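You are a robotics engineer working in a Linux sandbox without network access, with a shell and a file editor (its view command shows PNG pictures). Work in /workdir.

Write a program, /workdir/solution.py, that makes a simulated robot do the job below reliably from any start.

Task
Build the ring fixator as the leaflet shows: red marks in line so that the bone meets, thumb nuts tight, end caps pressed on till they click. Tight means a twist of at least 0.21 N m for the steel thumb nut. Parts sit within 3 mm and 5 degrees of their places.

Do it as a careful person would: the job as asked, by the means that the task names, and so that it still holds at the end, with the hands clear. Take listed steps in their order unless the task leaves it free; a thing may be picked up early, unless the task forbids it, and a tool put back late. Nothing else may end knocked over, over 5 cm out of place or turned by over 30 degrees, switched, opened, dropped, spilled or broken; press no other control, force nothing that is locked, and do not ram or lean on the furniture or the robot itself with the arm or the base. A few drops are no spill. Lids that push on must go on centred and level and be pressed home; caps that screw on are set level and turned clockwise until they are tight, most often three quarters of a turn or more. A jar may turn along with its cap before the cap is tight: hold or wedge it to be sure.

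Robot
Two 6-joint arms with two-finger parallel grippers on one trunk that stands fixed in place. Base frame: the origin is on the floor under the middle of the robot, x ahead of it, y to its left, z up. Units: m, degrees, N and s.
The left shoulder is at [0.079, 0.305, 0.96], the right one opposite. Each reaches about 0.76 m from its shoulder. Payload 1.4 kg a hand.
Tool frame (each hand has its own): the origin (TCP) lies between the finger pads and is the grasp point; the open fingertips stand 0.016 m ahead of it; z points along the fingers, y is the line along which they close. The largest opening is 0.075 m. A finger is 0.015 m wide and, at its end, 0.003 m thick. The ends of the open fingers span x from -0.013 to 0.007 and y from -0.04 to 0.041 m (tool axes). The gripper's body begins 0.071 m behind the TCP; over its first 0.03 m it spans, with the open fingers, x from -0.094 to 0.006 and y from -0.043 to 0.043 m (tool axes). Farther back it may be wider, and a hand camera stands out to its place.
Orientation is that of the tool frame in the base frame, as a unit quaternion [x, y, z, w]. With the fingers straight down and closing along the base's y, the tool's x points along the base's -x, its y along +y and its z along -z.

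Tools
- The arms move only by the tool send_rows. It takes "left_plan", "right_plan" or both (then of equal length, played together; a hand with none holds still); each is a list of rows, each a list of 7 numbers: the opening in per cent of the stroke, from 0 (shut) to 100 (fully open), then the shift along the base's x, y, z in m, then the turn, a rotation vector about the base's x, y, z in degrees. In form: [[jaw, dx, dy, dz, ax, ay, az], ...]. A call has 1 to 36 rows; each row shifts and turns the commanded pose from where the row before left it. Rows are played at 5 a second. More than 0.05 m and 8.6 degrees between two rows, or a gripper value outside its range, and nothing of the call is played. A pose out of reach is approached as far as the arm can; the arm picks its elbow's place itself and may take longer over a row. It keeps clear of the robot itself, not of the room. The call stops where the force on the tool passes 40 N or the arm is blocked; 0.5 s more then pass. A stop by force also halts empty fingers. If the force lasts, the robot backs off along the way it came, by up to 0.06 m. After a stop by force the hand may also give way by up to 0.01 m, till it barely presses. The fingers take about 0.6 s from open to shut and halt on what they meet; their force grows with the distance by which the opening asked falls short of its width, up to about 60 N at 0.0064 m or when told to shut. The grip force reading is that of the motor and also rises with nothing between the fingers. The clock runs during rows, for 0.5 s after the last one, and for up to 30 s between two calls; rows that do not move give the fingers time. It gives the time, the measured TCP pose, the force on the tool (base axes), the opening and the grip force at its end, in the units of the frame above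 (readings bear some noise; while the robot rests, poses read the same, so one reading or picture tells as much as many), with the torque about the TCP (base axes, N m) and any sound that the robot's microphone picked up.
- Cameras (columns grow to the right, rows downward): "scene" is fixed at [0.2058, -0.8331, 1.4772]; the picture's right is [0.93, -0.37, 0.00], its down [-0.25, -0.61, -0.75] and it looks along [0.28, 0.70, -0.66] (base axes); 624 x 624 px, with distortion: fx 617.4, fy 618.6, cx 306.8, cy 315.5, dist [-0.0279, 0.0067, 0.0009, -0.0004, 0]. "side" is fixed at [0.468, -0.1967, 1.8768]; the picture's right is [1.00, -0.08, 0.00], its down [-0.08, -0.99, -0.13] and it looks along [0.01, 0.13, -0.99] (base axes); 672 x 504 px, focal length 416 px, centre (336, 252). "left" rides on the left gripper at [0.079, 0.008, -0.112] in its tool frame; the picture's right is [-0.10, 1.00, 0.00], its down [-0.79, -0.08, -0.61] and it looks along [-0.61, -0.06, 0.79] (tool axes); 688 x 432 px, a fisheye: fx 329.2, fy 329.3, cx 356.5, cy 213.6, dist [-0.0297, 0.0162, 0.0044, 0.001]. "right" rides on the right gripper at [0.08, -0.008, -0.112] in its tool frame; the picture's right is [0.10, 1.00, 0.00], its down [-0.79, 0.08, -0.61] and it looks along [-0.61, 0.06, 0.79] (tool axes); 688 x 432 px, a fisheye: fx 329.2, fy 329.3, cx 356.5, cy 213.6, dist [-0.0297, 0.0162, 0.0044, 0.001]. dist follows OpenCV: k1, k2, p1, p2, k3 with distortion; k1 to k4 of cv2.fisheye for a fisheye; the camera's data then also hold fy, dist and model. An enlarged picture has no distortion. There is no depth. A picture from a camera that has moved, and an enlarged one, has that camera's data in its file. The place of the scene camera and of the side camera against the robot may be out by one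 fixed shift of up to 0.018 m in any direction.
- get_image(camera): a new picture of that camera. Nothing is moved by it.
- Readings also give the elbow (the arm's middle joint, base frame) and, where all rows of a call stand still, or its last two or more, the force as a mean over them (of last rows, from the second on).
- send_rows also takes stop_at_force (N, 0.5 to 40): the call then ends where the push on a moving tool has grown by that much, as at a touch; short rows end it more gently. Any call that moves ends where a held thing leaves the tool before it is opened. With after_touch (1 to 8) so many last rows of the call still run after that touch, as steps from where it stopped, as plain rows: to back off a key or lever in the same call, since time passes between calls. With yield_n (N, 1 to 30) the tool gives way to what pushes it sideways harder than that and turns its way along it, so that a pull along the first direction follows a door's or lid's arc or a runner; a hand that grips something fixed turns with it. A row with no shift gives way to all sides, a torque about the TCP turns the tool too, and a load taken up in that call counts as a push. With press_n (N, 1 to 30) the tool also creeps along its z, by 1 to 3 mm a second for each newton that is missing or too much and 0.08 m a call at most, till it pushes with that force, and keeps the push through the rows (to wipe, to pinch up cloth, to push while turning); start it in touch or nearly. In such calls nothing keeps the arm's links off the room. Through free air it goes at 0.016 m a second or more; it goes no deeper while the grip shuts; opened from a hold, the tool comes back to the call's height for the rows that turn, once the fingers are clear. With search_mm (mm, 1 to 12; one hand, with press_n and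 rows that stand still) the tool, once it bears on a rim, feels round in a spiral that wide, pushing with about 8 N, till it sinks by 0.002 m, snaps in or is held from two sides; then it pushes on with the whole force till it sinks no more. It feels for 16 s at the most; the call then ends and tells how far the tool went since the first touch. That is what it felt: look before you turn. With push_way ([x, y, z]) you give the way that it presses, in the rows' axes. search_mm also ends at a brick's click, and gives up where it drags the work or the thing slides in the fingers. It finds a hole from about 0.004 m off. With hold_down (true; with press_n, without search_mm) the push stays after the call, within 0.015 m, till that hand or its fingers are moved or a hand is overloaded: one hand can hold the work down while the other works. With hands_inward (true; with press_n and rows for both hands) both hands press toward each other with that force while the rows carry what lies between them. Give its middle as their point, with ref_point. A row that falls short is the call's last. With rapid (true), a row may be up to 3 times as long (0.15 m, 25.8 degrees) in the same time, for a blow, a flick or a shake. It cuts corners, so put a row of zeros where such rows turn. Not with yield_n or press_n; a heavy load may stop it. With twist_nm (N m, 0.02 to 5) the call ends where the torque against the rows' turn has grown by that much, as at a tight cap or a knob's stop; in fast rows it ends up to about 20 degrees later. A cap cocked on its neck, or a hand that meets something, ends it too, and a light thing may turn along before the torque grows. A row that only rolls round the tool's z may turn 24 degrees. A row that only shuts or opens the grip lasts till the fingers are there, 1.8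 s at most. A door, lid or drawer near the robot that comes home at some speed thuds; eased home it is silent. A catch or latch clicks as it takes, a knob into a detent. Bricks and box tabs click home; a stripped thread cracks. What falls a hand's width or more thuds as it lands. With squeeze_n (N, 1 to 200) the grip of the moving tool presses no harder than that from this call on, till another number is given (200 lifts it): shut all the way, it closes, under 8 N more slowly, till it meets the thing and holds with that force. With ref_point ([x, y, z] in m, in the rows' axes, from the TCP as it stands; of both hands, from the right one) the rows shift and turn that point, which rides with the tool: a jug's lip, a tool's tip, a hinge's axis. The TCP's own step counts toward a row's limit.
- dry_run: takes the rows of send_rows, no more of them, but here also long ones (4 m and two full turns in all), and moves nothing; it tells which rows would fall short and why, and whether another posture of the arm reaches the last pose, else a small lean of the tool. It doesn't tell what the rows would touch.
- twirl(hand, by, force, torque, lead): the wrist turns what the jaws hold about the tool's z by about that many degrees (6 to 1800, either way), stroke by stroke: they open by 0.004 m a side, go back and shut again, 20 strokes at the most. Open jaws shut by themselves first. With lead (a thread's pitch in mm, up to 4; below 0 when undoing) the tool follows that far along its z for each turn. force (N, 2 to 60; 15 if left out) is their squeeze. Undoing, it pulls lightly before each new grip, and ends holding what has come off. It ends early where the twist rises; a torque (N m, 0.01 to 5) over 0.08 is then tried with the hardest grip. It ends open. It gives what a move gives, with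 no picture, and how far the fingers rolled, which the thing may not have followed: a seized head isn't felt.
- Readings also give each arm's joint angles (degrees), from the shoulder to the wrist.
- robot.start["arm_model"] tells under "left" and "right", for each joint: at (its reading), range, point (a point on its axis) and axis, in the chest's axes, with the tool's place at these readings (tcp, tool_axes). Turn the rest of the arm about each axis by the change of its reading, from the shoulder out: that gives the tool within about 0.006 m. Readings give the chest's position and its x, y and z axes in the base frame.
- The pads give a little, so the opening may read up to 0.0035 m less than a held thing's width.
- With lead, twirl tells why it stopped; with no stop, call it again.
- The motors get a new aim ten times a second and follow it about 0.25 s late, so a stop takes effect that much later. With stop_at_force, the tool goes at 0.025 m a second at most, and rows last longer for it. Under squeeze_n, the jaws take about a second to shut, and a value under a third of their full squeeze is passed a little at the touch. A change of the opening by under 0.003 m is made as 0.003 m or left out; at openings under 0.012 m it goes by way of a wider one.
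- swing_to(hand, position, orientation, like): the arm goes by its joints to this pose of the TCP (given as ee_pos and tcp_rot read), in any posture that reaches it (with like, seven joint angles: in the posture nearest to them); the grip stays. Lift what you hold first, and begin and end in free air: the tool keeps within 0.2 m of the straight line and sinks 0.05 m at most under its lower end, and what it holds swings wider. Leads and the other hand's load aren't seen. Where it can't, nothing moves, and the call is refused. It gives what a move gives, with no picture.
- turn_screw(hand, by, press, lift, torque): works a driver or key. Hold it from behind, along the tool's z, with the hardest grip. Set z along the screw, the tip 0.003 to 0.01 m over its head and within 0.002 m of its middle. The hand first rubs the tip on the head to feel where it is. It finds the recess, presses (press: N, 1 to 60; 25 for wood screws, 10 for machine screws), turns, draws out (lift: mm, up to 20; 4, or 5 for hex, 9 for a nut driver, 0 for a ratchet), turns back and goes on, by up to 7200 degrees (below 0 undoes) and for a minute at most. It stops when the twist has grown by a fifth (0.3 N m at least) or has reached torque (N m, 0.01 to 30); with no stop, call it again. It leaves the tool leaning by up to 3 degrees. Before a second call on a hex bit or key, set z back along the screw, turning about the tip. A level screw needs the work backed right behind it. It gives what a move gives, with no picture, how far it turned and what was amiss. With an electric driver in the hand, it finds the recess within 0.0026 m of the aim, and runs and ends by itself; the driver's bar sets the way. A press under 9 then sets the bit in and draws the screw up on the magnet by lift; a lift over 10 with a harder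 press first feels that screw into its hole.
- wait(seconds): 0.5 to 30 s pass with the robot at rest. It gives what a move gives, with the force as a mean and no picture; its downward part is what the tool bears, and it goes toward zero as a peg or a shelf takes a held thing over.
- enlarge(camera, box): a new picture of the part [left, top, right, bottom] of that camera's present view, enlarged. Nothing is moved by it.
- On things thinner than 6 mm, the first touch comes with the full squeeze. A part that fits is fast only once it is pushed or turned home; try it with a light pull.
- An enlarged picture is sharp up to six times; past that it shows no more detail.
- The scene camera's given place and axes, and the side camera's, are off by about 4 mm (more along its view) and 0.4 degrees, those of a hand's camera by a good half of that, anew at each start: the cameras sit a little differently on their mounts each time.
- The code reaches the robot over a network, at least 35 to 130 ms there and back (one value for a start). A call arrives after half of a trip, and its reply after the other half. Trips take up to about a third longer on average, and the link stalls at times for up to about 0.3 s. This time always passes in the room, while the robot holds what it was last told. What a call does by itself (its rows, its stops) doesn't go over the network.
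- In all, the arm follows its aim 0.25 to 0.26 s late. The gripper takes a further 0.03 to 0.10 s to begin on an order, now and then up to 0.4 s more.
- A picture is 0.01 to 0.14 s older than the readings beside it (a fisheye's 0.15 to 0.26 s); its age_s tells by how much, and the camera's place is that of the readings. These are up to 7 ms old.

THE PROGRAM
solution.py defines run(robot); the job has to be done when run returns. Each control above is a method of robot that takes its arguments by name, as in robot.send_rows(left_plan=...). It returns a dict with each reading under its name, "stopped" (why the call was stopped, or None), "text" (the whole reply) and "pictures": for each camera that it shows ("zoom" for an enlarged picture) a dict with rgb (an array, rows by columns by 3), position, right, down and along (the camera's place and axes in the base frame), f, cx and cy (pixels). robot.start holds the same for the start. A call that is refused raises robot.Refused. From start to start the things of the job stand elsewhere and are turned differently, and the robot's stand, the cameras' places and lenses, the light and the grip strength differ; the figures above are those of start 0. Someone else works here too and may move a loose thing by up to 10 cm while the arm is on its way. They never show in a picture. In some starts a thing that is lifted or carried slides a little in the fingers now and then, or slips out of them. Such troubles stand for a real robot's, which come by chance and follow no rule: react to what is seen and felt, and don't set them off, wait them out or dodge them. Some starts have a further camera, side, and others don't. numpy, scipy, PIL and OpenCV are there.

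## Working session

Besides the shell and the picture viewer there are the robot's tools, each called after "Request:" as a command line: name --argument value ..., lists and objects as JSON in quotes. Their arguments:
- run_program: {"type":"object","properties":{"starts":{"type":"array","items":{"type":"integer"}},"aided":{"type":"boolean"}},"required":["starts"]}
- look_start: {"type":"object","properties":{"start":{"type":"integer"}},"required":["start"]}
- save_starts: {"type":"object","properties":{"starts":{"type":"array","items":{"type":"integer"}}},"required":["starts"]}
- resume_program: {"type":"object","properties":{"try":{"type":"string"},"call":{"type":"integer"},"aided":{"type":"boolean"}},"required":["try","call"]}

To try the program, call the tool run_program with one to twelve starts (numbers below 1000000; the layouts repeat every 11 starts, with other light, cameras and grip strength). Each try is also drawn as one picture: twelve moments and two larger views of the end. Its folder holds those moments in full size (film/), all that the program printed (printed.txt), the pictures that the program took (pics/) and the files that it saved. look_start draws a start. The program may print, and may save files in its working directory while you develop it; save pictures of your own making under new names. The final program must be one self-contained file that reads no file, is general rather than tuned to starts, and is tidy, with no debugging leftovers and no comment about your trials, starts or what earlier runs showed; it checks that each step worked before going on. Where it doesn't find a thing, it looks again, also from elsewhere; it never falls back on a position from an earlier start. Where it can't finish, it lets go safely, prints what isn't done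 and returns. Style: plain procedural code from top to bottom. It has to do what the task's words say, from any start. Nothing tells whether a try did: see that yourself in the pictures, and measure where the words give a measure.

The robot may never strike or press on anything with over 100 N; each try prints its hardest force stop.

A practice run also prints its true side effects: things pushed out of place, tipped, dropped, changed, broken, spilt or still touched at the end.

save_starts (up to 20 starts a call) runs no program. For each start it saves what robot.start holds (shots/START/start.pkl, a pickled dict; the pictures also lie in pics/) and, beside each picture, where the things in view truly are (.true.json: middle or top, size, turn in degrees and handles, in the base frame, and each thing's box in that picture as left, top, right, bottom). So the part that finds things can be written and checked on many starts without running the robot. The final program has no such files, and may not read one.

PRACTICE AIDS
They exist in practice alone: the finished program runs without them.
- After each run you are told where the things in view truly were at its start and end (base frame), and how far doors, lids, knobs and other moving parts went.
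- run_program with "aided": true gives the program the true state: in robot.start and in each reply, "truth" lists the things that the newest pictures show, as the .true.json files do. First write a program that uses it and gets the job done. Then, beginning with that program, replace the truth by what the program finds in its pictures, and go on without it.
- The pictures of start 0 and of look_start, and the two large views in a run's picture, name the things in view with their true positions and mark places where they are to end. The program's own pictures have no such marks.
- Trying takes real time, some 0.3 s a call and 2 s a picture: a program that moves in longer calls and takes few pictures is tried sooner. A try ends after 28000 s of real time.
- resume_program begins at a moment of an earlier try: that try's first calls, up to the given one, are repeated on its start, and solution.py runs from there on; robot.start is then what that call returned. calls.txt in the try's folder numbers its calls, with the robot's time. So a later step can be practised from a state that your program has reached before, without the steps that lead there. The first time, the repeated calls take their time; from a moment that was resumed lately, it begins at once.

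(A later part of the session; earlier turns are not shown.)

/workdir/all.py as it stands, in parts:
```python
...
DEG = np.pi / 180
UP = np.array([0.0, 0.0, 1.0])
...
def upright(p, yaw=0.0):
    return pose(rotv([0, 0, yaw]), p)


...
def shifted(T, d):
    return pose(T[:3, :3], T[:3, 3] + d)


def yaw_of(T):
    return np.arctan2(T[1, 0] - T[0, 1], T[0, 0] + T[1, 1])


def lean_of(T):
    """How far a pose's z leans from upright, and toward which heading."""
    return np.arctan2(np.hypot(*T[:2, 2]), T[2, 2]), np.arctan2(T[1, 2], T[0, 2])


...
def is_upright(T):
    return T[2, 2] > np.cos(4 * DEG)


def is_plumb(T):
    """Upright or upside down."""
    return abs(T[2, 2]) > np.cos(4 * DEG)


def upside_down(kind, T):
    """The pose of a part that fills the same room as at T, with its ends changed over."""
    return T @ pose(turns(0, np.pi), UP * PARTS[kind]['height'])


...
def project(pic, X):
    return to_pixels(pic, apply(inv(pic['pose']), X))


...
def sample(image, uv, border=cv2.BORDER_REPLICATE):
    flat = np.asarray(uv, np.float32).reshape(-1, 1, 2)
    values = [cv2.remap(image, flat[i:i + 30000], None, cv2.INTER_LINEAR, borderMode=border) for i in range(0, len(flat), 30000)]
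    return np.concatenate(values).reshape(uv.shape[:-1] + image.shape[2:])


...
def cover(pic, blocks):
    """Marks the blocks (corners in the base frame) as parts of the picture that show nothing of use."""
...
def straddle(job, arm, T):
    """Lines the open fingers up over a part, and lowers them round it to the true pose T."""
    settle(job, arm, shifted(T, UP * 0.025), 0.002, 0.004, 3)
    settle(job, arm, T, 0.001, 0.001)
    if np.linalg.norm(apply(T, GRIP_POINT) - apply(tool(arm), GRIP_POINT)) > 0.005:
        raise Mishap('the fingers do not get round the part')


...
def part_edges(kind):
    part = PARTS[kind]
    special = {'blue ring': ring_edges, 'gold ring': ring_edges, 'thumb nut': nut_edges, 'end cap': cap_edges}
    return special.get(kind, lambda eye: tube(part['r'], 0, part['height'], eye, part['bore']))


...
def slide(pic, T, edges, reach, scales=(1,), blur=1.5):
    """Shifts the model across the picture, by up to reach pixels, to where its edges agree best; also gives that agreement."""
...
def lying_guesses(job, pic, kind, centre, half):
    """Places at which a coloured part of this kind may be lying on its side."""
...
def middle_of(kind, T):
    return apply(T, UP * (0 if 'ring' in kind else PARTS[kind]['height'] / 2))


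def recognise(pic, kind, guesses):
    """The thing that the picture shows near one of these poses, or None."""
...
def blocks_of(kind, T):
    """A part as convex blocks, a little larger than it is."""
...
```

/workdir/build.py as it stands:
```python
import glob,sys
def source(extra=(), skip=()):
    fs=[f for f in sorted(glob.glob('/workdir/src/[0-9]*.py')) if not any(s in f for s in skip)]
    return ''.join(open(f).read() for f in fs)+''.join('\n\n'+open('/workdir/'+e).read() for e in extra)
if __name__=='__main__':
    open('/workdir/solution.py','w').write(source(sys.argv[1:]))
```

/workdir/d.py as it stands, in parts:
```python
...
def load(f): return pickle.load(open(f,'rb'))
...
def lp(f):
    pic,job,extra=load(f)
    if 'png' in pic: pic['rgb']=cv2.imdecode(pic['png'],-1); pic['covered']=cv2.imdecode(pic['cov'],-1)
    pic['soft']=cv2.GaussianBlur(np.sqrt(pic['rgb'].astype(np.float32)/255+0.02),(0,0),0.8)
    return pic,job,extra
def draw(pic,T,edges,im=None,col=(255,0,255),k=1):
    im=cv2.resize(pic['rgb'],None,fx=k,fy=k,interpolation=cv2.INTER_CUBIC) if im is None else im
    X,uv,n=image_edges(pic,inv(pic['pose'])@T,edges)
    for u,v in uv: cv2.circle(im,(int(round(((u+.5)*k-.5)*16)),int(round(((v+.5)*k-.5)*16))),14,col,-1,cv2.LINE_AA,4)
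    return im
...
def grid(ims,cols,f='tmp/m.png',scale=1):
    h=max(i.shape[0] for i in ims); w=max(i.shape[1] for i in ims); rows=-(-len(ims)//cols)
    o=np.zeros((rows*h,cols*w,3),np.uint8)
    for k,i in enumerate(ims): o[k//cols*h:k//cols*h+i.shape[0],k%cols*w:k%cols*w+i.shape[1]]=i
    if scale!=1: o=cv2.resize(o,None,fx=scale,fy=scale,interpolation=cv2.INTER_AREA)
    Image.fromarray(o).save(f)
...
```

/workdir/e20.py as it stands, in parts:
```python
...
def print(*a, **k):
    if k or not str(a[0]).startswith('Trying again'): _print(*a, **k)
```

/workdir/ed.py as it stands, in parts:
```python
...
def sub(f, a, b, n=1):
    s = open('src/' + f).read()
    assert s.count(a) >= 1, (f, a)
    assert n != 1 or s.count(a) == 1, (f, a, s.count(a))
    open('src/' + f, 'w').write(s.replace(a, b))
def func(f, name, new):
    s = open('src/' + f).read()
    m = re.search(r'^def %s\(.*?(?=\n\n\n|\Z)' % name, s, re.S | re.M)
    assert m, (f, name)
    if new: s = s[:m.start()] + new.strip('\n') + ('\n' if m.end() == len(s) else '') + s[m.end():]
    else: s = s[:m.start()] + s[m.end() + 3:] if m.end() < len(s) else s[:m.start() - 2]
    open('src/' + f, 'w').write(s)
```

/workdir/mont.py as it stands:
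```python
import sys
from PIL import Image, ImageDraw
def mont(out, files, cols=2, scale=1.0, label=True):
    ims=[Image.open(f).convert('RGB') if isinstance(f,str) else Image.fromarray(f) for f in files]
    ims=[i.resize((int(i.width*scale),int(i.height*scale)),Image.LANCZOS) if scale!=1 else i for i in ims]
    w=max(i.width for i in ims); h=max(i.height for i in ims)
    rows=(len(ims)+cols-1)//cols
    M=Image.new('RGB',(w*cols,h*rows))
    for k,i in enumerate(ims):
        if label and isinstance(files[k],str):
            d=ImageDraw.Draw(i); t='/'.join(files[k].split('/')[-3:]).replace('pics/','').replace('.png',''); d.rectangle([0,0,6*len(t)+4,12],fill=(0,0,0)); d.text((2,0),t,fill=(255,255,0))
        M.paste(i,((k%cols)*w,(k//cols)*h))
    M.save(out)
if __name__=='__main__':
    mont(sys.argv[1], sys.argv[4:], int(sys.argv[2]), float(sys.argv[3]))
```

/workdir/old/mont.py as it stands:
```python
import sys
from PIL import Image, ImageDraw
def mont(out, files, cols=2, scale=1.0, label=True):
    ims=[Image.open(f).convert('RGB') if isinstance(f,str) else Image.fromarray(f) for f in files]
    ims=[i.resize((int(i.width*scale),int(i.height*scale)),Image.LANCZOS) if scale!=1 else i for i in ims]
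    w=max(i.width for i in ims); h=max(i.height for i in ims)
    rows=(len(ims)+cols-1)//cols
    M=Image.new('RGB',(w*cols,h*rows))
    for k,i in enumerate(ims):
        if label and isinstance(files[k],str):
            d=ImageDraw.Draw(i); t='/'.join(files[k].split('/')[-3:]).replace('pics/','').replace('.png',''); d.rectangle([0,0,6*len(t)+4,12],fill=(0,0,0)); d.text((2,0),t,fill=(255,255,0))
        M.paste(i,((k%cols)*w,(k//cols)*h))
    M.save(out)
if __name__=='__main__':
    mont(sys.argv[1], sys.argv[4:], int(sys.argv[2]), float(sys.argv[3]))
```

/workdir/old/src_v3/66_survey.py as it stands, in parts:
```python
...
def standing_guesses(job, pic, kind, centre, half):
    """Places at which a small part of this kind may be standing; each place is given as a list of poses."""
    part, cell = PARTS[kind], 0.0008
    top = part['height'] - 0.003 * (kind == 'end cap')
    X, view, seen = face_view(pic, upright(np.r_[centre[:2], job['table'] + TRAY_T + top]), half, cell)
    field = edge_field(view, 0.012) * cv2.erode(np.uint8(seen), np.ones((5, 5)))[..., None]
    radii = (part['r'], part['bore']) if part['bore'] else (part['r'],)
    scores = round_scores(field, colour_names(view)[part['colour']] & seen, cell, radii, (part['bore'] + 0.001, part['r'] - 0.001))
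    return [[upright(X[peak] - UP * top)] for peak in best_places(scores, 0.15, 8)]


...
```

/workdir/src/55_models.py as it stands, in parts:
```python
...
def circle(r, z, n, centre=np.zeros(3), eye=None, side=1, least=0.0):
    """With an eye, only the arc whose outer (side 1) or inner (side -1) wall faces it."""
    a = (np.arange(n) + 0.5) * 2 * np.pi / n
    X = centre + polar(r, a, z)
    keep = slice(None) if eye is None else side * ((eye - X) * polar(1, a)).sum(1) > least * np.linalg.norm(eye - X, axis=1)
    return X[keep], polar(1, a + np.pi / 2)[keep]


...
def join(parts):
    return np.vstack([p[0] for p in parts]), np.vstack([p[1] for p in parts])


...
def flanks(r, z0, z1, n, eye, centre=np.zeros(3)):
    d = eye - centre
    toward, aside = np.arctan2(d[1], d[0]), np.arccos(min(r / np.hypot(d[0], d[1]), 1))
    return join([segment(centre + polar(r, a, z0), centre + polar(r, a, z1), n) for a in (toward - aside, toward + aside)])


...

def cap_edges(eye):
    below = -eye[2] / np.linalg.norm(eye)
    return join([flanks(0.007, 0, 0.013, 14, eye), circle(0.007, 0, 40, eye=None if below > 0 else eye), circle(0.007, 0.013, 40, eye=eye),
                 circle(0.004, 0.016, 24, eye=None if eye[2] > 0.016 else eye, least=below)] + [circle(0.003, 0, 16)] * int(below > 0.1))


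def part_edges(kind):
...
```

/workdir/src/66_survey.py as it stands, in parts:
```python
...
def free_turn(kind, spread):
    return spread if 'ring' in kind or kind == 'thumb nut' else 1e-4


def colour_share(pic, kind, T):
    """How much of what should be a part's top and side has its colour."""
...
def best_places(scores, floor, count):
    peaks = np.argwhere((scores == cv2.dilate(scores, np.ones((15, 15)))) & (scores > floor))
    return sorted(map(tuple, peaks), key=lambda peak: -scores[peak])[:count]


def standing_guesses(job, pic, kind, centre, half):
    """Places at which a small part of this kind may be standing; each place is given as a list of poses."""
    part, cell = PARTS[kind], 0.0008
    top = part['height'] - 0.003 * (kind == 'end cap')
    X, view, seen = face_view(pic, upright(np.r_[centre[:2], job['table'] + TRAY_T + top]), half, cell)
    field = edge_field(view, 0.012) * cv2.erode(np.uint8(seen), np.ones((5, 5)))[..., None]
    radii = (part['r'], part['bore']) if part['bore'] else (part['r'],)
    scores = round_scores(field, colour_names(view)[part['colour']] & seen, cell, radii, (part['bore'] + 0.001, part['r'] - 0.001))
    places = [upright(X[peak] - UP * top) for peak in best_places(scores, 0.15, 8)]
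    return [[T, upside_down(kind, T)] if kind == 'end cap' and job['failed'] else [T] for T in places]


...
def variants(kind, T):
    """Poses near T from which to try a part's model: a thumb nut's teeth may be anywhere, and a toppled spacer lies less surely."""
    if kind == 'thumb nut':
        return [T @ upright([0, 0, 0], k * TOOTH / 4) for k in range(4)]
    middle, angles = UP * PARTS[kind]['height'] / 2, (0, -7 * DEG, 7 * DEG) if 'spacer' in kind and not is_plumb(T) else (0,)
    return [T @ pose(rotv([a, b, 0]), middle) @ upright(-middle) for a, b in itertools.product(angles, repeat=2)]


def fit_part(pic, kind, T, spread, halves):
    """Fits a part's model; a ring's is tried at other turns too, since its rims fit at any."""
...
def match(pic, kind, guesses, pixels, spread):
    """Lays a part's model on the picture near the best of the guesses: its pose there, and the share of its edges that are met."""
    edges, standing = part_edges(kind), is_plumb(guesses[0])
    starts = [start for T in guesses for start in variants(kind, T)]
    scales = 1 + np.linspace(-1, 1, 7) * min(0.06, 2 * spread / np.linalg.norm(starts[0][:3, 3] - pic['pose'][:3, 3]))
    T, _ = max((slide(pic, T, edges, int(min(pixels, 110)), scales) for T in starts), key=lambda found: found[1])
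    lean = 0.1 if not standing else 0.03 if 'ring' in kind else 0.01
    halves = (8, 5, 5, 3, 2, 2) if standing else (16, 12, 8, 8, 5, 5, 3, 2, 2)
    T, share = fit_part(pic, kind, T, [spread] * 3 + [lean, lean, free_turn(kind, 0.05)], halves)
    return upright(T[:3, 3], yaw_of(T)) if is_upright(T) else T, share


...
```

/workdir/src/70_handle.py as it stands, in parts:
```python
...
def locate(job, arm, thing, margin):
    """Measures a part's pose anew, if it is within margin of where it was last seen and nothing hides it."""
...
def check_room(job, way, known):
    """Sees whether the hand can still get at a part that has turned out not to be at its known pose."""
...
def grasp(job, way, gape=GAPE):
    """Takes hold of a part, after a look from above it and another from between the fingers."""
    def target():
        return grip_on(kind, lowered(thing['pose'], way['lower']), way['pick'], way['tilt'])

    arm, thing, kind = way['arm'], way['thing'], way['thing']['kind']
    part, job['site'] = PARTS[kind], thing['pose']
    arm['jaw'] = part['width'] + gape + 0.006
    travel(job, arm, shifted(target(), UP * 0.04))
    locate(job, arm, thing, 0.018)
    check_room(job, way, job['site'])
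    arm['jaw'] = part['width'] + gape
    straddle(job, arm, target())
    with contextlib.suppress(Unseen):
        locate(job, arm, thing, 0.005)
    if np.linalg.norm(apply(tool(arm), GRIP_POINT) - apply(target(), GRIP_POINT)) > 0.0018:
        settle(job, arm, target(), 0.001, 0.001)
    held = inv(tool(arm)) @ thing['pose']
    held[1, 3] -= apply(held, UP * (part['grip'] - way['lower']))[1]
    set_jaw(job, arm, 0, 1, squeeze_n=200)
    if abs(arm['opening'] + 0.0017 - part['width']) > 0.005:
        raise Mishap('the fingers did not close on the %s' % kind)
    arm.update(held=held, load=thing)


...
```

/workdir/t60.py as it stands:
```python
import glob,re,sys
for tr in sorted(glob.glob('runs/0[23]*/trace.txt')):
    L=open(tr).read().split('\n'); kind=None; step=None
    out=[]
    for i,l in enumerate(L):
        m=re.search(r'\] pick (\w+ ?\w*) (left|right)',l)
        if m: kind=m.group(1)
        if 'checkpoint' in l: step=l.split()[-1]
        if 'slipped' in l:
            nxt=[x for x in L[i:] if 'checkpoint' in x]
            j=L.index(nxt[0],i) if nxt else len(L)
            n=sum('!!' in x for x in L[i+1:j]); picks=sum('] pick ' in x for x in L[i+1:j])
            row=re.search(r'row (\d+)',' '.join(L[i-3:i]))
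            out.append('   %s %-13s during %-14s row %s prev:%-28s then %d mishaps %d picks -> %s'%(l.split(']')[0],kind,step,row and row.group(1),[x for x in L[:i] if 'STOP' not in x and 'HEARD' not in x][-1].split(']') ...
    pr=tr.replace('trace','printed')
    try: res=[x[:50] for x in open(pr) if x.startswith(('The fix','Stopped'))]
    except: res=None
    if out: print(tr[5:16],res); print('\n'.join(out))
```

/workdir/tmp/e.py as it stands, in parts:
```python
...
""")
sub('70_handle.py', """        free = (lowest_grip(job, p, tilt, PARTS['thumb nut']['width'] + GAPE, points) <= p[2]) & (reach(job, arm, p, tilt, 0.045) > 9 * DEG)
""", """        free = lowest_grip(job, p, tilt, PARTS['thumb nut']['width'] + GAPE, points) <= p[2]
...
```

```bash
cd /workdir && cat > e31.py <<'EOF'
from ed import *
func('src/55_models.py','cap_edges','''def cap_edges(eye):
    below = -eye[2] / np.linalg.norm(eye)
    parts = [flanks(0.007, 0, 0.013, 14, eye), circle(0.007, 0, 40, eye=None if below > 0 else eye),
             circle(0.007, 0.013, 40, eye=eye, least=min(below, 0)), circle(0.004, 0.016, 24, eye=None if eye[2] > 0.016 else eye, least=below)]
    return join(parts + [circle(0.003, 0, 16)] * int(below > 0.1))
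''')
sub('src/66_survey.py','''    places = [upright(X[peak] - UP * top) for peak in best_places(scores, 0.15, 8)]
    return [[T, upside_down(kind, T)] if kind == 'end cap' and job['failed'] else [T] for T in places]
''','''    return [[upright(X[peak] - UP * top)] for peak in best_places(scores, 0.15, 8)]
''')
sub('src/66_survey.py','''    T, share = fit_part(pic, kind, T, [spread] * 3 + [lean, lean, free_turn(kind, 0.05)], halves)
    return''','''    spread = [spread] * 3 + [lean, lean, free_turn(kind, 0.05)]
    T, share = fit_part(pic, kind, T, spread, halves)
    if kind == 'end cap':
        reversed_cap = fit_part(pic, kind, upside_down(kind, T), spread, halves)
        T, share = reversed_cap if reversed_cap[1] > share + 0.04 else (T, share)
    return''')
EOF
cat ed.py | head -20; python3 e31.py && cat > t70.py <<'EOF'
from d import *
rows=[]
for f in sorted(glob.glob('runs/03[0-3]_*/p_*_spot.pkl')):
    pic,job,ex=lp(f)
    if job is None: continue
    for g in standing_guesses(job,pic,'end cap',ex['centre'],0.16):
        T,s=match(pic,'end cap',g,12,0.002); c=colour_share(pic,'end cap',T)
        o=fit_part(pic,'end cap',upside_down('end cap',T),[.002]*3+[.01,.01,1e-4],(8,5,5,3,2,2))[1]
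        if s>0.72 and c>0.6:
            rows.append((s,o,T[2,2]<0))
            if T[2,2]<0: print(f,np.round(rows[-1],2),T[:3,3])
r=np.array(rows,float); print(len(r),r.mean(0),np.percentile(r[:,0],[0,1,5,25,50]),np.percentile(r[:,0]-r[:,1],[0,1,5,25,50]))
EOF
python3 t70.py | tail -25
```

```text
import re
def sub(f, a, b, n=1):
    s = open('src/' + f).read()
    assert s.count(a) >= 1, (f, a)
    assert n != 1 or s.count(a) == 1, (f, a, s.count(a))
    open('src/' + f, 'w').write(s.replace(a, b))
def func(f, name, new):
    s = open('src/' + f).read()
    m = re.search(r'^def %s\(.*?(?=\n\n\n|\Z)' % name, s, re.S | re.M)
    assert m, (f, name)
    if new: s = s[:m.start()] + new.strip('\n') + ('\n' if m.end() == len(s) else '') + s[m.end():]
    else: s = s[:m.start()] + s[m.end() + 3:] if m.end() < len(s) else s[:m.start() - 2]
    open('src/' + f, 'w').write(s)Traceback (most recent call last):
  File "/workdir/e31.py", line 2, in <module>
    func('src/55_models.py','cap_edges','''def cap_edges(eye):
    ~~~~^^^^^^^^^^^^^^^^^^^^^^^^^^^^^^^^^^^^^^^^^^^^^^^^^^^^^^
        below = -eye[2] / np.linalg.norm(eye)
        ^^^^^^^^^^^^^^^^^^^^^^^^^^^^^^^^^^^^^
    ...<2 lines>...
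        return join(parts + [circle(0.003, 0, 16)] * int(below > 0.1))
        ^^^^^^^^^^^^^^^^^^^^^^^^^^^^^^^^^^^^^^^^^^^^^^^^^^^^^^^^^^^^^^
    ''')
    ^^^^
  File "/workdir/ed.py", line 8, in func
    s = open('src/' + f).read()
        ~~~~^^^^^^^^^^^^
FileNotFoundError: [Errno 2] No such file or directory: 'src/src/55_models.py'
python3.13: can't open file '/workdir/t70.py': [Errno 2] No such file or directory
```

```bash
cd /workdir && sed -i "s#'src/#'#" e31.py && python3 e31.py; cat > t70.py <<'EOF'
from d import *
rows=[]
for f in sorted(glob.glob('runs/03[0-3]_*/p_*_spot.pkl')):
    pic,job,ex=lp(f)
    if job is None: continue
    for g in standing_guesses(job,pic,'end cap',ex['centre'],0.16):
        T,s=match(pic,'end cap',g,12,0.002); c=colour_share(pic,'end cap',T)
        o=fit_part(pic,'end cap',upside_down('end cap',T),[.002]*3+[.01,.01,1e-4],(8,5,5,3,2,2))[1]
        if s>0.72 and c>0.6:
            rows.append((s,o,T[2,2]<0))
            if T[2,2]<0: print(f,np.round(rows[-1],2),T[:3,3])
r=np.array(rows,float); print(len(r),r.mean(0),np.percentile(r[:,0],[0,1,5,25,50]),np.percentile(r[:,0]-r[:,1],[0,1,5,25,50]))
EOF
python3 t70.py | tail -25
```

```text
runs/032_start84/p_0664_spot.pkl [0.83 0.94 1.  ] [ 0.6162 -0.4911  0.7672]
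runs/032_start84/p_0664_spot.pkl [0.83 0.94 1.  ] [ 0.5625 -0.4998  0.7666]
runs/032_start84/p_0664_spot.pkl [0.84 0.95 1.  ] [ 0.5083 -0.508   0.7665]
477 [0.9483 0.8419 0.0063] [0.7453 0.8522 0.9107 0.9369 0.9519] [-0.1117  0.0004  0.0521  0.083   0.101 ]
```

```bash
cd /workdir && cat > t71.py <<'EOF'
from d import *
pic,job,ex=lp('runs/032_start84/p_0664_spot.pkl'); ims=[]
E=part_edges('end cap')
for g in standing_guesses(job,pic,'end cap',ex['centre'],0.16)[:3]:
    T0=g[0]; T1,sc=slide(pic,T0,E,12,1+np.linspace(-1,1,7)*0.012); T2,s=fit_part(pic,'end cap',T1,[.002]*3+[.01,.01,1e-4],(8,5,5,3,2,2))
    u,v=project(pic,T0[:3,3]).astype(int); print(sc,s)
    for T in (T0,T1,T2): ims.append(draw(pic,T,E,k=4)[max(0,4*v-160):4*v+160,max(0,4*u-160):4*u+160])
grid(ims,3)
EOF
python3 t71.py
```

```text
0.7927835 0.9459459459459459
0.77348095 0.9345794392523364
0.38549575 0.5
```

View /workdir/tmp/m.png

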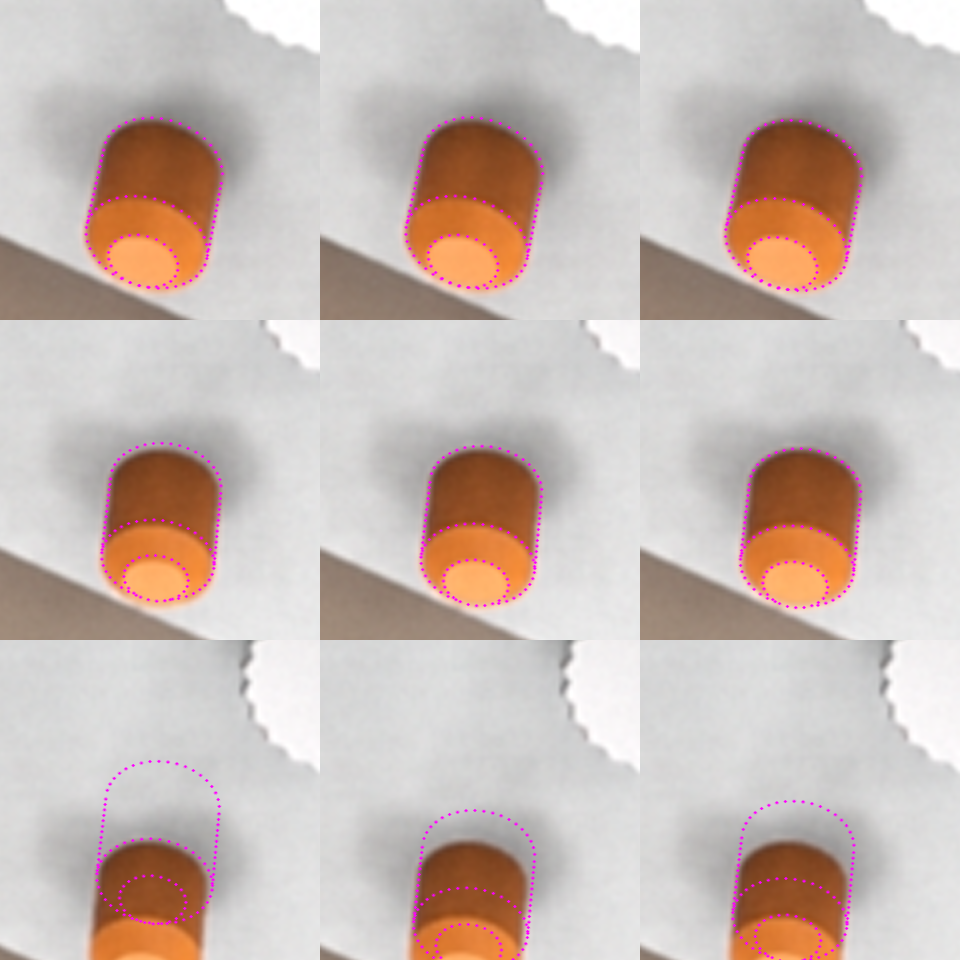

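```bash
cd /workdir && cat > e32.py <<'EOF'
from ed import *
sub('70_handle.py','''    straddle(job, arm, target())
    with contextlib.suppress(Unseen):
        locate(job, arm, thing, 0.005)
''','''    straddle(job, arm, target())
    known = thing['pose']
    with contextlib.suppress(Unseen):
        locate(job, arm, thing, 0.005)
    check_room(job, way, known)
''')
EOF
python3 e32.py; cat > t72.py <<'EOF'
from d import *
rows=[]
for f in sorted(glob.glob('runs/0[23]*/p_*_locate.pkl')):
    ex=load(f)[2]
    if ex.get('kind')!='end cap': continue
    pic,job,ex=lp(f); T0=ex['T']
    out=[]
    for S in (T0,upside_down('end cap',T0)):
        S=shifted(S,[0.001,-0.001,0])
        T,s=match(pic,'end cap',[S],pic['f']*0.006/np.linalg.norm(S[:3,3]-pic['pose'][:3,3]),0.005)
        out+=[s,T[:3,2]@T0[:3,2]<0]
    rows.append([ex['share']]+out)
    if out[1] or out[3] or out[0]<ex['share']-0.05: print(f[5:],np.round(rows[-1],2),'lean %.0f'%(lean_of(T0)[0]/DEG))
r=np.array(rows,float); print(len(r),r.mean(0))
EOF
python3 t72.py | tail -30
```

```text
033_start91/p_1158_locate.pkl [0.96 0.96 0.   0.8  1.  ] lean 0
033_start91/p_1161_locate.pkl [0.98 0.98 0.   0.74 1.  ] lean 0
033_start92/p_1029_locate.pkl [0.97 0.97 0.   0.74 1.  ] lean 0
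033_start92/p_1034_locate.pkl [1.   1.   0.   0.77 1.  ] lean 0
033_start92/p_1065_locate.pkl [0.97 0.97 0.   0.75 1.  ] lean 0
033_start92/p_1072_locate.pkl [1.   1.   0.   0.76 1.  ] lean 0
033_start92/p_1100_locate.pkl [0.97 0.97 0.   0.74 1.  ] lean 0
033_start92/p_1104_locate.pkl [0.99 0.99 0.   0.72 1.  ] lean 0
033_start93/p_1154_locate.pkl [0.98 0.98 0.   0.69 1.  ] lean 0
033_start93/p_1160_locate.pkl [1.   1.   0.   0.67 1.  ] lean 0
033_start93/p_1175_locate.pkl [0.98 0.98 0.   0.73 1.  ] lean 0
033_start93/p_1179_locate.pkl [0.99 0.99 0.   0.67 1.  ] lean 0
033_start93/p_1207_locate.pkl [0.95 0.95 0.   0.66 1.  ] lean 87
033_start93/p_1211_locate.pkl [0.99 0.99 0.   0.7  1.  ] lean 87
033_start93/p_1239_locate.pkl [0.83 1.   1.   1.   1.  ] lean 179
033_start93/p_1245_locate.pkl [0.79 0.97 1.   0.97 1.  ] lean 179
033_start93/p_1262_locate.pkl [0.57 0.58 0.   0.93 1.  ] lean 109
033_start93/p_1267_locate.pkl [0.43 0.49 1.   0.49 1.  ] lean 110
033_start93/p_1282_locate.pkl [0.85 0.85 0.   0.97 1.  ] lean 91
033_start93/p_1285_locate.pkl [0.88 0.88 0.   0.99 1.  ] lean 93
033_start93/p_1346_locate.pkl [0.9  0.9  0.   0.66 1.  ] lean 89
033_start93/p_1351_locate.pkl [0.97 0.97 0.   0.72 1.  ] lean 89
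033_start94/p_0878_locate.pkl [0.99 0.99 0.   0.77 1.  ] lean 0
033_start94/p_0882_locate.pkl [0.98 0.98 0.   0.73 1.  ] lean 1
033_start94/p_0916_locate.pkl [0.98 0.98 0.   0.8  1.  ] lean 0
033_start94/p_0922_locate.pkl [0.99 0.99 0.   0.76 1.  ] lean 1
033_start94/p_0953_locate.pkl [0.26 0.2  0.   0.15 1.  ] lean 0
033_start94/p_0960_locate.pkl [0.97 0.96 0.   0.76 1.  ] lean 0
033_start94/p_0965_locate.pkl [0.98 0.98 0.   0.81 1.  ] lean 0
267 [0.9459 0.953  0.0112 0.7398 0.9925]
```

```bash
cd /workdir && cat > e33.py <<'EOF'
from ed import *
func('66_survey.py','match','''def lay_model(pic, kind, guesses, pixels, spread):
    """Lays a part's model on the picture near the best of the guesses: its pose there, and the share of its edges that are met."""
    edges, standing = part_edges(kind), is_plumb(guesses[0])
    starts = [start for T in guesses for start in variants(kind, T)]
    scales = 1 + np.linspace(-1, 1, 7) * min(0.06, 2 * spread / np.linalg.norm(starts[0][:3, 3] - pic['pose'][:3, 3]))
    T, _ = max((slide(pic, T, edges, int(min(pixels, 110)), scales) for T in starts), key=lambda found: found[1])
    lean = 0.1 if not standing else 0.03 if 'ring' in kind else 0.01
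    halves = (8, 5, 5, 3, 2, 2) if standing else (16, 12, 8, 8, 5, 5, 3, 2, 2)
    T, share = fit_part(pic, kind, T, [spread] * 3 + [lean, lean, free_turn(kind, 0.05)], halves)
    return upright(T[:3, 3], yaw_of(T)) if is_upright(T) else T, share


def match(pic, kind, guesses, pixels, spread):
    """Finds a part near the guesses; an end cap is taken to point the other way if that fits clearly better."""
    found = lay_model(pic, kind, guesses, pixels, spread)
    if kind != 'end cap':
        return found
    turned = lay_model(pic, kind, [upside_down(kind, found[0])], pixels, spread)
    return turned if turned[1] > found[1] + 0.04 else found
''')
EOF
python3 e33.py; sed -i 's/if out\[1\] or out\[3\] or/if out[1] or out[3] or/' t72.py; python3 t72.py | tail -22; python3 t70.py | tail -8
```

```text
027_start54/p_0183_locate.pkl [0.04 0.04 0.   0.05 1.  ] lean 0
028_start62/p_0982_locate.pkl [0.22 0.21 0.   0.21 1.  ] lean 0
028_start65/p_1027_locate.pkl [0.82 0.81 0.   0.78 1.  ] lean 1
029_start65/p_1017_locate.pkl [0.79 0.79 0.   0.8  1.  ] lean 87
029_start66/p_0830_locate.pkl [0.75 0.85 1.   0.85 1.  ] lean 0
029_start66/p_0833_locate.pkl [0.77 0.88 1.   0.88 1.  ] lean 0
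029_start66/p_0979_locate.pkl [0.77 0.87 1.   0.87 1.  ] lean 0
029_start66/p_0983_locate.pkl [0.78 0.88 1.   0.88 1.  ] lean 0
029_start66/p_1077_locate.pkl [0.79 0.84 1.   0.84 1.  ] lean 0
029_start66/p_1081_locate.pkl [0.76 0.91 1.   0.91 1.  ] lean 0
029_start66/p_1176_locate.pkl [0.78 0.87 1.   0.88 1.  ] lean 0
029_start66/p_1182_locate.pkl [0.76 0.92 1.   0.92 1.  ] lean 0
029_start66/p_1283_locate.pkl [0.82 0.86 1.   0.86 1.  ] lean 0
029_start66/p_1287_locate.pkl [0.76 0.88 1.   0.88 1.  ] lean 0
033_start93/p_1239_locate.pkl [0.83 1.   1.   1.   1.  ] lean 179
033_start93/p_1245_locate.pkl [0.79 0.97 1.   0.97 1.  ] lean 179
033_start93/p_1262_locate.pkl [0.57 0.93 1.   0.93 1.  ] lean 109
033_start93/p_1267_locate.pkl [0.43 0.51 1.   0.74 0.  ] lean 110
033_start93/p_1282_locate.pkl [0.85 0.97 1.   0.97 1.  ] lean 91
033_start93/p_1285_locate.pkl [0.88 0.99 1.   0.99 1.  ] lean 93
033_start94/p_0953_locate.pkl [0.26 0.2  0.   0.22 0.  ] lean 0
267 [0.9459 0.9588 0.0599 0.9597 0.0712]
runs/030_start77/p_0633_spot.pkl [0.85 0.95 1.  ] [ 0.472  -0.5342  0.7652]
runs/032_start84/p_0664_spot.pkl [0.83 0.94 1.  ] [ 0.6162 -0.4911  0.7672]
runs/032_start84/p_0664_spot.pkl [0.76 0.95 1.  ] [ 0.5614 -0.4971  0.7699]
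runs/032_start84/p_0664_spot.pkl [0.82 0.92 1.  ] [ 0.5088 -0.5107  0.7637]
runs/032_start88/p_0054_spot.pkl [0.87 0.94 1.  ] [ 0.5781 -0.5556  0.7678]
runs/032_start88/p_0387_spot.pkl [0.84 0.96 1.  ] [ 0.5243 -0.5426  0.7701]
479 [0.9479 0.8432 0.0125] [0.7453 0.844  0.9099 0.9369 0.9519] [-0.1977 -0.0783  0.0459  0.0826  0.1009]
```

```bash
cd /workdir && cat > t73.py <<'EOF'
import d
from d import *
n=0; bad=0
for f in sorted(glob.glob('runs/03[0-3]_*/p_*_spot.pkl')+glob.glob('runs/029_start66/p_*_spot.pkl')):
    pic,job,ex=lp(f)
    if job is None or ex['centre'][1]>job['base'][1,3]: continue
    job['failed']=[np.eye(4)]
    things=[t for g in standing_guesses(job,pic,'end cap',ex['centre'],0.16)+lying_guesses(job,pic,'end cap',ex['centre'],0.16) if (t:=recognise(pic,'end cap',g))]
    taken=dict(pic,covered=np.zeros_like(pic['covered']))
    for t in sorted(things,key=lambda t:-t['share']):
        if not sample(taken['covered'],project(pic,middle_of(t['kind'],t['pose'])[None])).any():
            cover(taken,blocks_of(t['kind'],t['pose']))
            if t['whole']:
                n+=1
                if not is_upright(t['pose']): bad+=1; print(f[5:],round(t['share'],2),t['pose'][:3,3],'lean %.0f'%(lean_of(t['pose'])[0]/DEG))
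print(n,bad)
EOF
time python3 t73.py | tail -30
```

```text
032_start83/p_0054_spot.pkl 0.45 [0.4847 0.1138 0.7511] lean 84
032_start86/p_0050_spot.pkl 0.54 [ 0.5621 -0.316   0.7506] lean 91
032_start86/p_0052_spot.pkl 0.47 [ 0.4718 -0.2468  0.7488] lean 78
032_start86/p_0054_spot.pkl 0.43 [ 0.5827 -0.2694  0.7501] lean 87
032_start88/p_0052_spot.pkl 0.43 [ 0.5211 -0.3457  0.7523] lean 76
033_start78/p_0050_spot.pkl 0.49 [0.5602 0.0584 0.7492] lean 88
033_start78/p_0052_spot.pkl 0.61 [0.5605 0.0568 0.7483] lean 81
033_start78/p_0052_spot.pkl 0.46 [0.5251 0.0512 0.749 ] lean 87
033_start78/p_0056_spot.pkl 0.5 [ 0.5647 -0.0237  0.7505] lean 97
033_start80/p_0326_spot.pkl 0.46 [ 0.5705 -0.1789  0.7518] lean 90
033_start80/p_0328_spot.pkl 0.47 [ 0.5251 -0.2868  0.751 ] lean 84
033_start89/p_0050_spot.pkl 0.47 [0.5593 0.0597 0.7499] lean 94
033_start89/p_0052_spot.pkl 0.6 [0.5569 0.0587 0.7479] lean 80
033_start89/p_0052_spot.pkl 0.46 [0.5216 0.0528 0.7488] lean 87
033_start89/p_0052_spot.pkl 0.45 [0.654  0.0399 0.7488] lean 87
033_start89/p_0052_spot.pkl 0.44 [0.5843 0.0735 0.7504] lean 98
033_start89/p_0054_spot.pkl 0.5 [ 0.6262 -0.0412  0.7484] lean 84
033_start89/p_0056_spot.pkl 0.58 [ 0.5833 -0.0301  0.7485] lean 84
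033_start89/p_0056_spot.pkl 0.45 [ 0.5813 -0.0309  0.7495] lean 92
033_start89/p_0080_spot.pkl 0.49 [ 0.604  -0.0598  0.748 ] lean 81
033_start91/p_0054_spot.pkl 0.5 [ 0.617  -0.2917  0.7509] lean 86
033_start91/p_0056_spot.pkl 0.58 [ 0.5542 -0.2462  0.7516] lean 91
033_start92/p_0053_spot.pkl 0.45 [ 0.6647 -0.1555  0.7468] lean 90
033_start92/p_0053_spot.pkl 0.43 [ 0.6508 -0.1369  0.7467] lean 90
033_start93/p_1173_spot.pkl 0.74 [ 0.4786 -0.4798  0.7532] lean 87
033_start94/p_0052_spot.pkl 0.49 [0.5348 0.1501 0.7506] lean 86
033_start94/p_0052_spot.pkl 0.46 [0.5399 0.1542 0.7518] lean 95
033_start94/p_0052_spot.pkl 0.45 [0.5995 0.1521 0.7509] lean 89
033_start94/p_0054_spot.pkl 0.53 [0.4833 0.114  0.7503] lean 84
380 67
real	4m18.475s
user	4m12.097s
sys	0m2.619s
```

```bash
cd /workdir && sed -i "s/+lying_guesses(job,pic,'end cap',ex\['centre'\],0.16)//" t73.py && python3 t73.py | tail -20; python3 t60.py 2>&1 | tail -25
```

```text
029_start66/p_0826_spot.pkl 0.99 [ 0.4766 -0.5052  0.766 ] lean 180
029_start66/p_0828_spot.pkl 0.97 [ 0.4764 -0.5063  0.766 ] lean 180
029_start66/p_0947_spot.pkl 0.95 [ 0.3957 -0.4786  0.766 ] lean 180
029_start66/p_0949_spot.pkl 0.98 [ 0.3969 -0.4763  0.766 ] lean 180
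029_start66/p_1073_spot.pkl 0.95 [ 0.3941 -0.3994  0.766 ] lean 180
029_start66/p_1075_spot.pkl 0.94 [ 0.3948 -0.396   0.766 ] lean 180
029_start66/p_1170_spot.pkl 0.96 [ 0.3559 -0.2022  0.766 ] lean 180
029_start66/p_1172_spot.pkl 0.89 [ 0.3543 -0.1984  0.766 ] lean 180
029_start66/p_1279_spot.pkl 0.97 [ 0.3973 -0.1646  0.766 ] lean 180
029_start66/p_1281_spot.pkl 0.87 [ 0.3955 -0.1604  0.766 ] lean 180
323 10
030_start69 ['The fixator is built.\n']
   [301 510s gold ring     during gold_ring      row 7 prev:  locate 0.86 [-0.   0.5     then 0 mishaps 1 picks -> ok
   [374 638s collar        during collar1        row 5 prev:  picked F [ 0.   0.4 -0.2   then 0 mishaps 1 picks -> ok
032_start81 ['Stopped: no short spacer is to be found that can b']
   [139 225s short spacer  during short_spacer2  row 10 prev:  picked F [-1.  -0.3 -0.5   then 6 mishaps 5 picks -> end
032_start84 []
   [448 704s thumb nut     during thumb_nut0     row 4 prev:  locate 0.98 [ 0.3  0.5 -   then 0 mishaps 1 picks -> ok
   [657 1044s thumb nut     during thumb_nut1     row 5 prev:  picked F [-0.6  0.2 -0.8   then 0 mishaps 1 picks -> end
032_start88 []
   [252 405s long spacer   during long_spacer2   row 7 prev:  picked F [ 0.3 -0.3 -0.7   then 0 mishaps 2 picks -> ok
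   [380 621s collar        during collar1        row 6 prev:  picked F [-0.1 -0.4 -0.4   then 0 mishaps 1 picks -> ok
   [656 1065s thumb nut     during thumb_nut1     row 9 prev:  picked F [ 1.9 -0.3 -1.1   then 0 mishaps 1 picks -> end
033_start78 ['The fixator is built.\n']
   [129 219s short spacer  during short_spacer2  row 6 prev:  picked F [ 2.2  1.4 -1.8   then 0 mishaps 1 picks -> ok
033_start80 ['The fixator is built.\n']
   [321 492s gold ring     during gold_ring      row None prev: >> set_down                 then 0 mishaps 1 picks -> ok
   [746 1103s thumb nut     during thumb_nut1     row 8 prev:  picked F [-2.3 -1.  -0.8   then 0 mishaps 1 picks -> ok
033_start81 ['The fixator is built.\n']
   [150 238s short spacer  during short_spacer2  row 7 prev:  picked F [ 2.2  0.7 -1.6   then 0 mishaps 3 picks -> ok
033_start90 ['The fixator is built.\n']
   [110 174s short spacer  during short_spacer1  row 7 prev:  picked F [ 0.5  0.4 -1.2   then 0 mishaps 1 picks -> ok
033_start91 ['The fixator is built.\n']
   [730 1135s thumb nut     during thumb_nut1     row 7 prev:  picked F [-0.3 -0.5  0.3   then 0 mishaps 1 picks -> ok
033_start93 ['The fixator is built.\n']
   [1166 1820s end cap       during end_cap0       row 5 prev:  picked F [-0.2 -0.3 -1.    then 0 mishaps 1 picks -> ok
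```

```bash
cd /workdir && grep -h HEARD runs/033_*/trace.txt | sed 's/.*HEARD//' | sort | uniq -c; python3 build.py dbg.py && python3 -c "import ast;ast.parse(open('solution.py').read())" && cp -r src old/src_v6
```

```text
     27 : snap
      3 : thud
```

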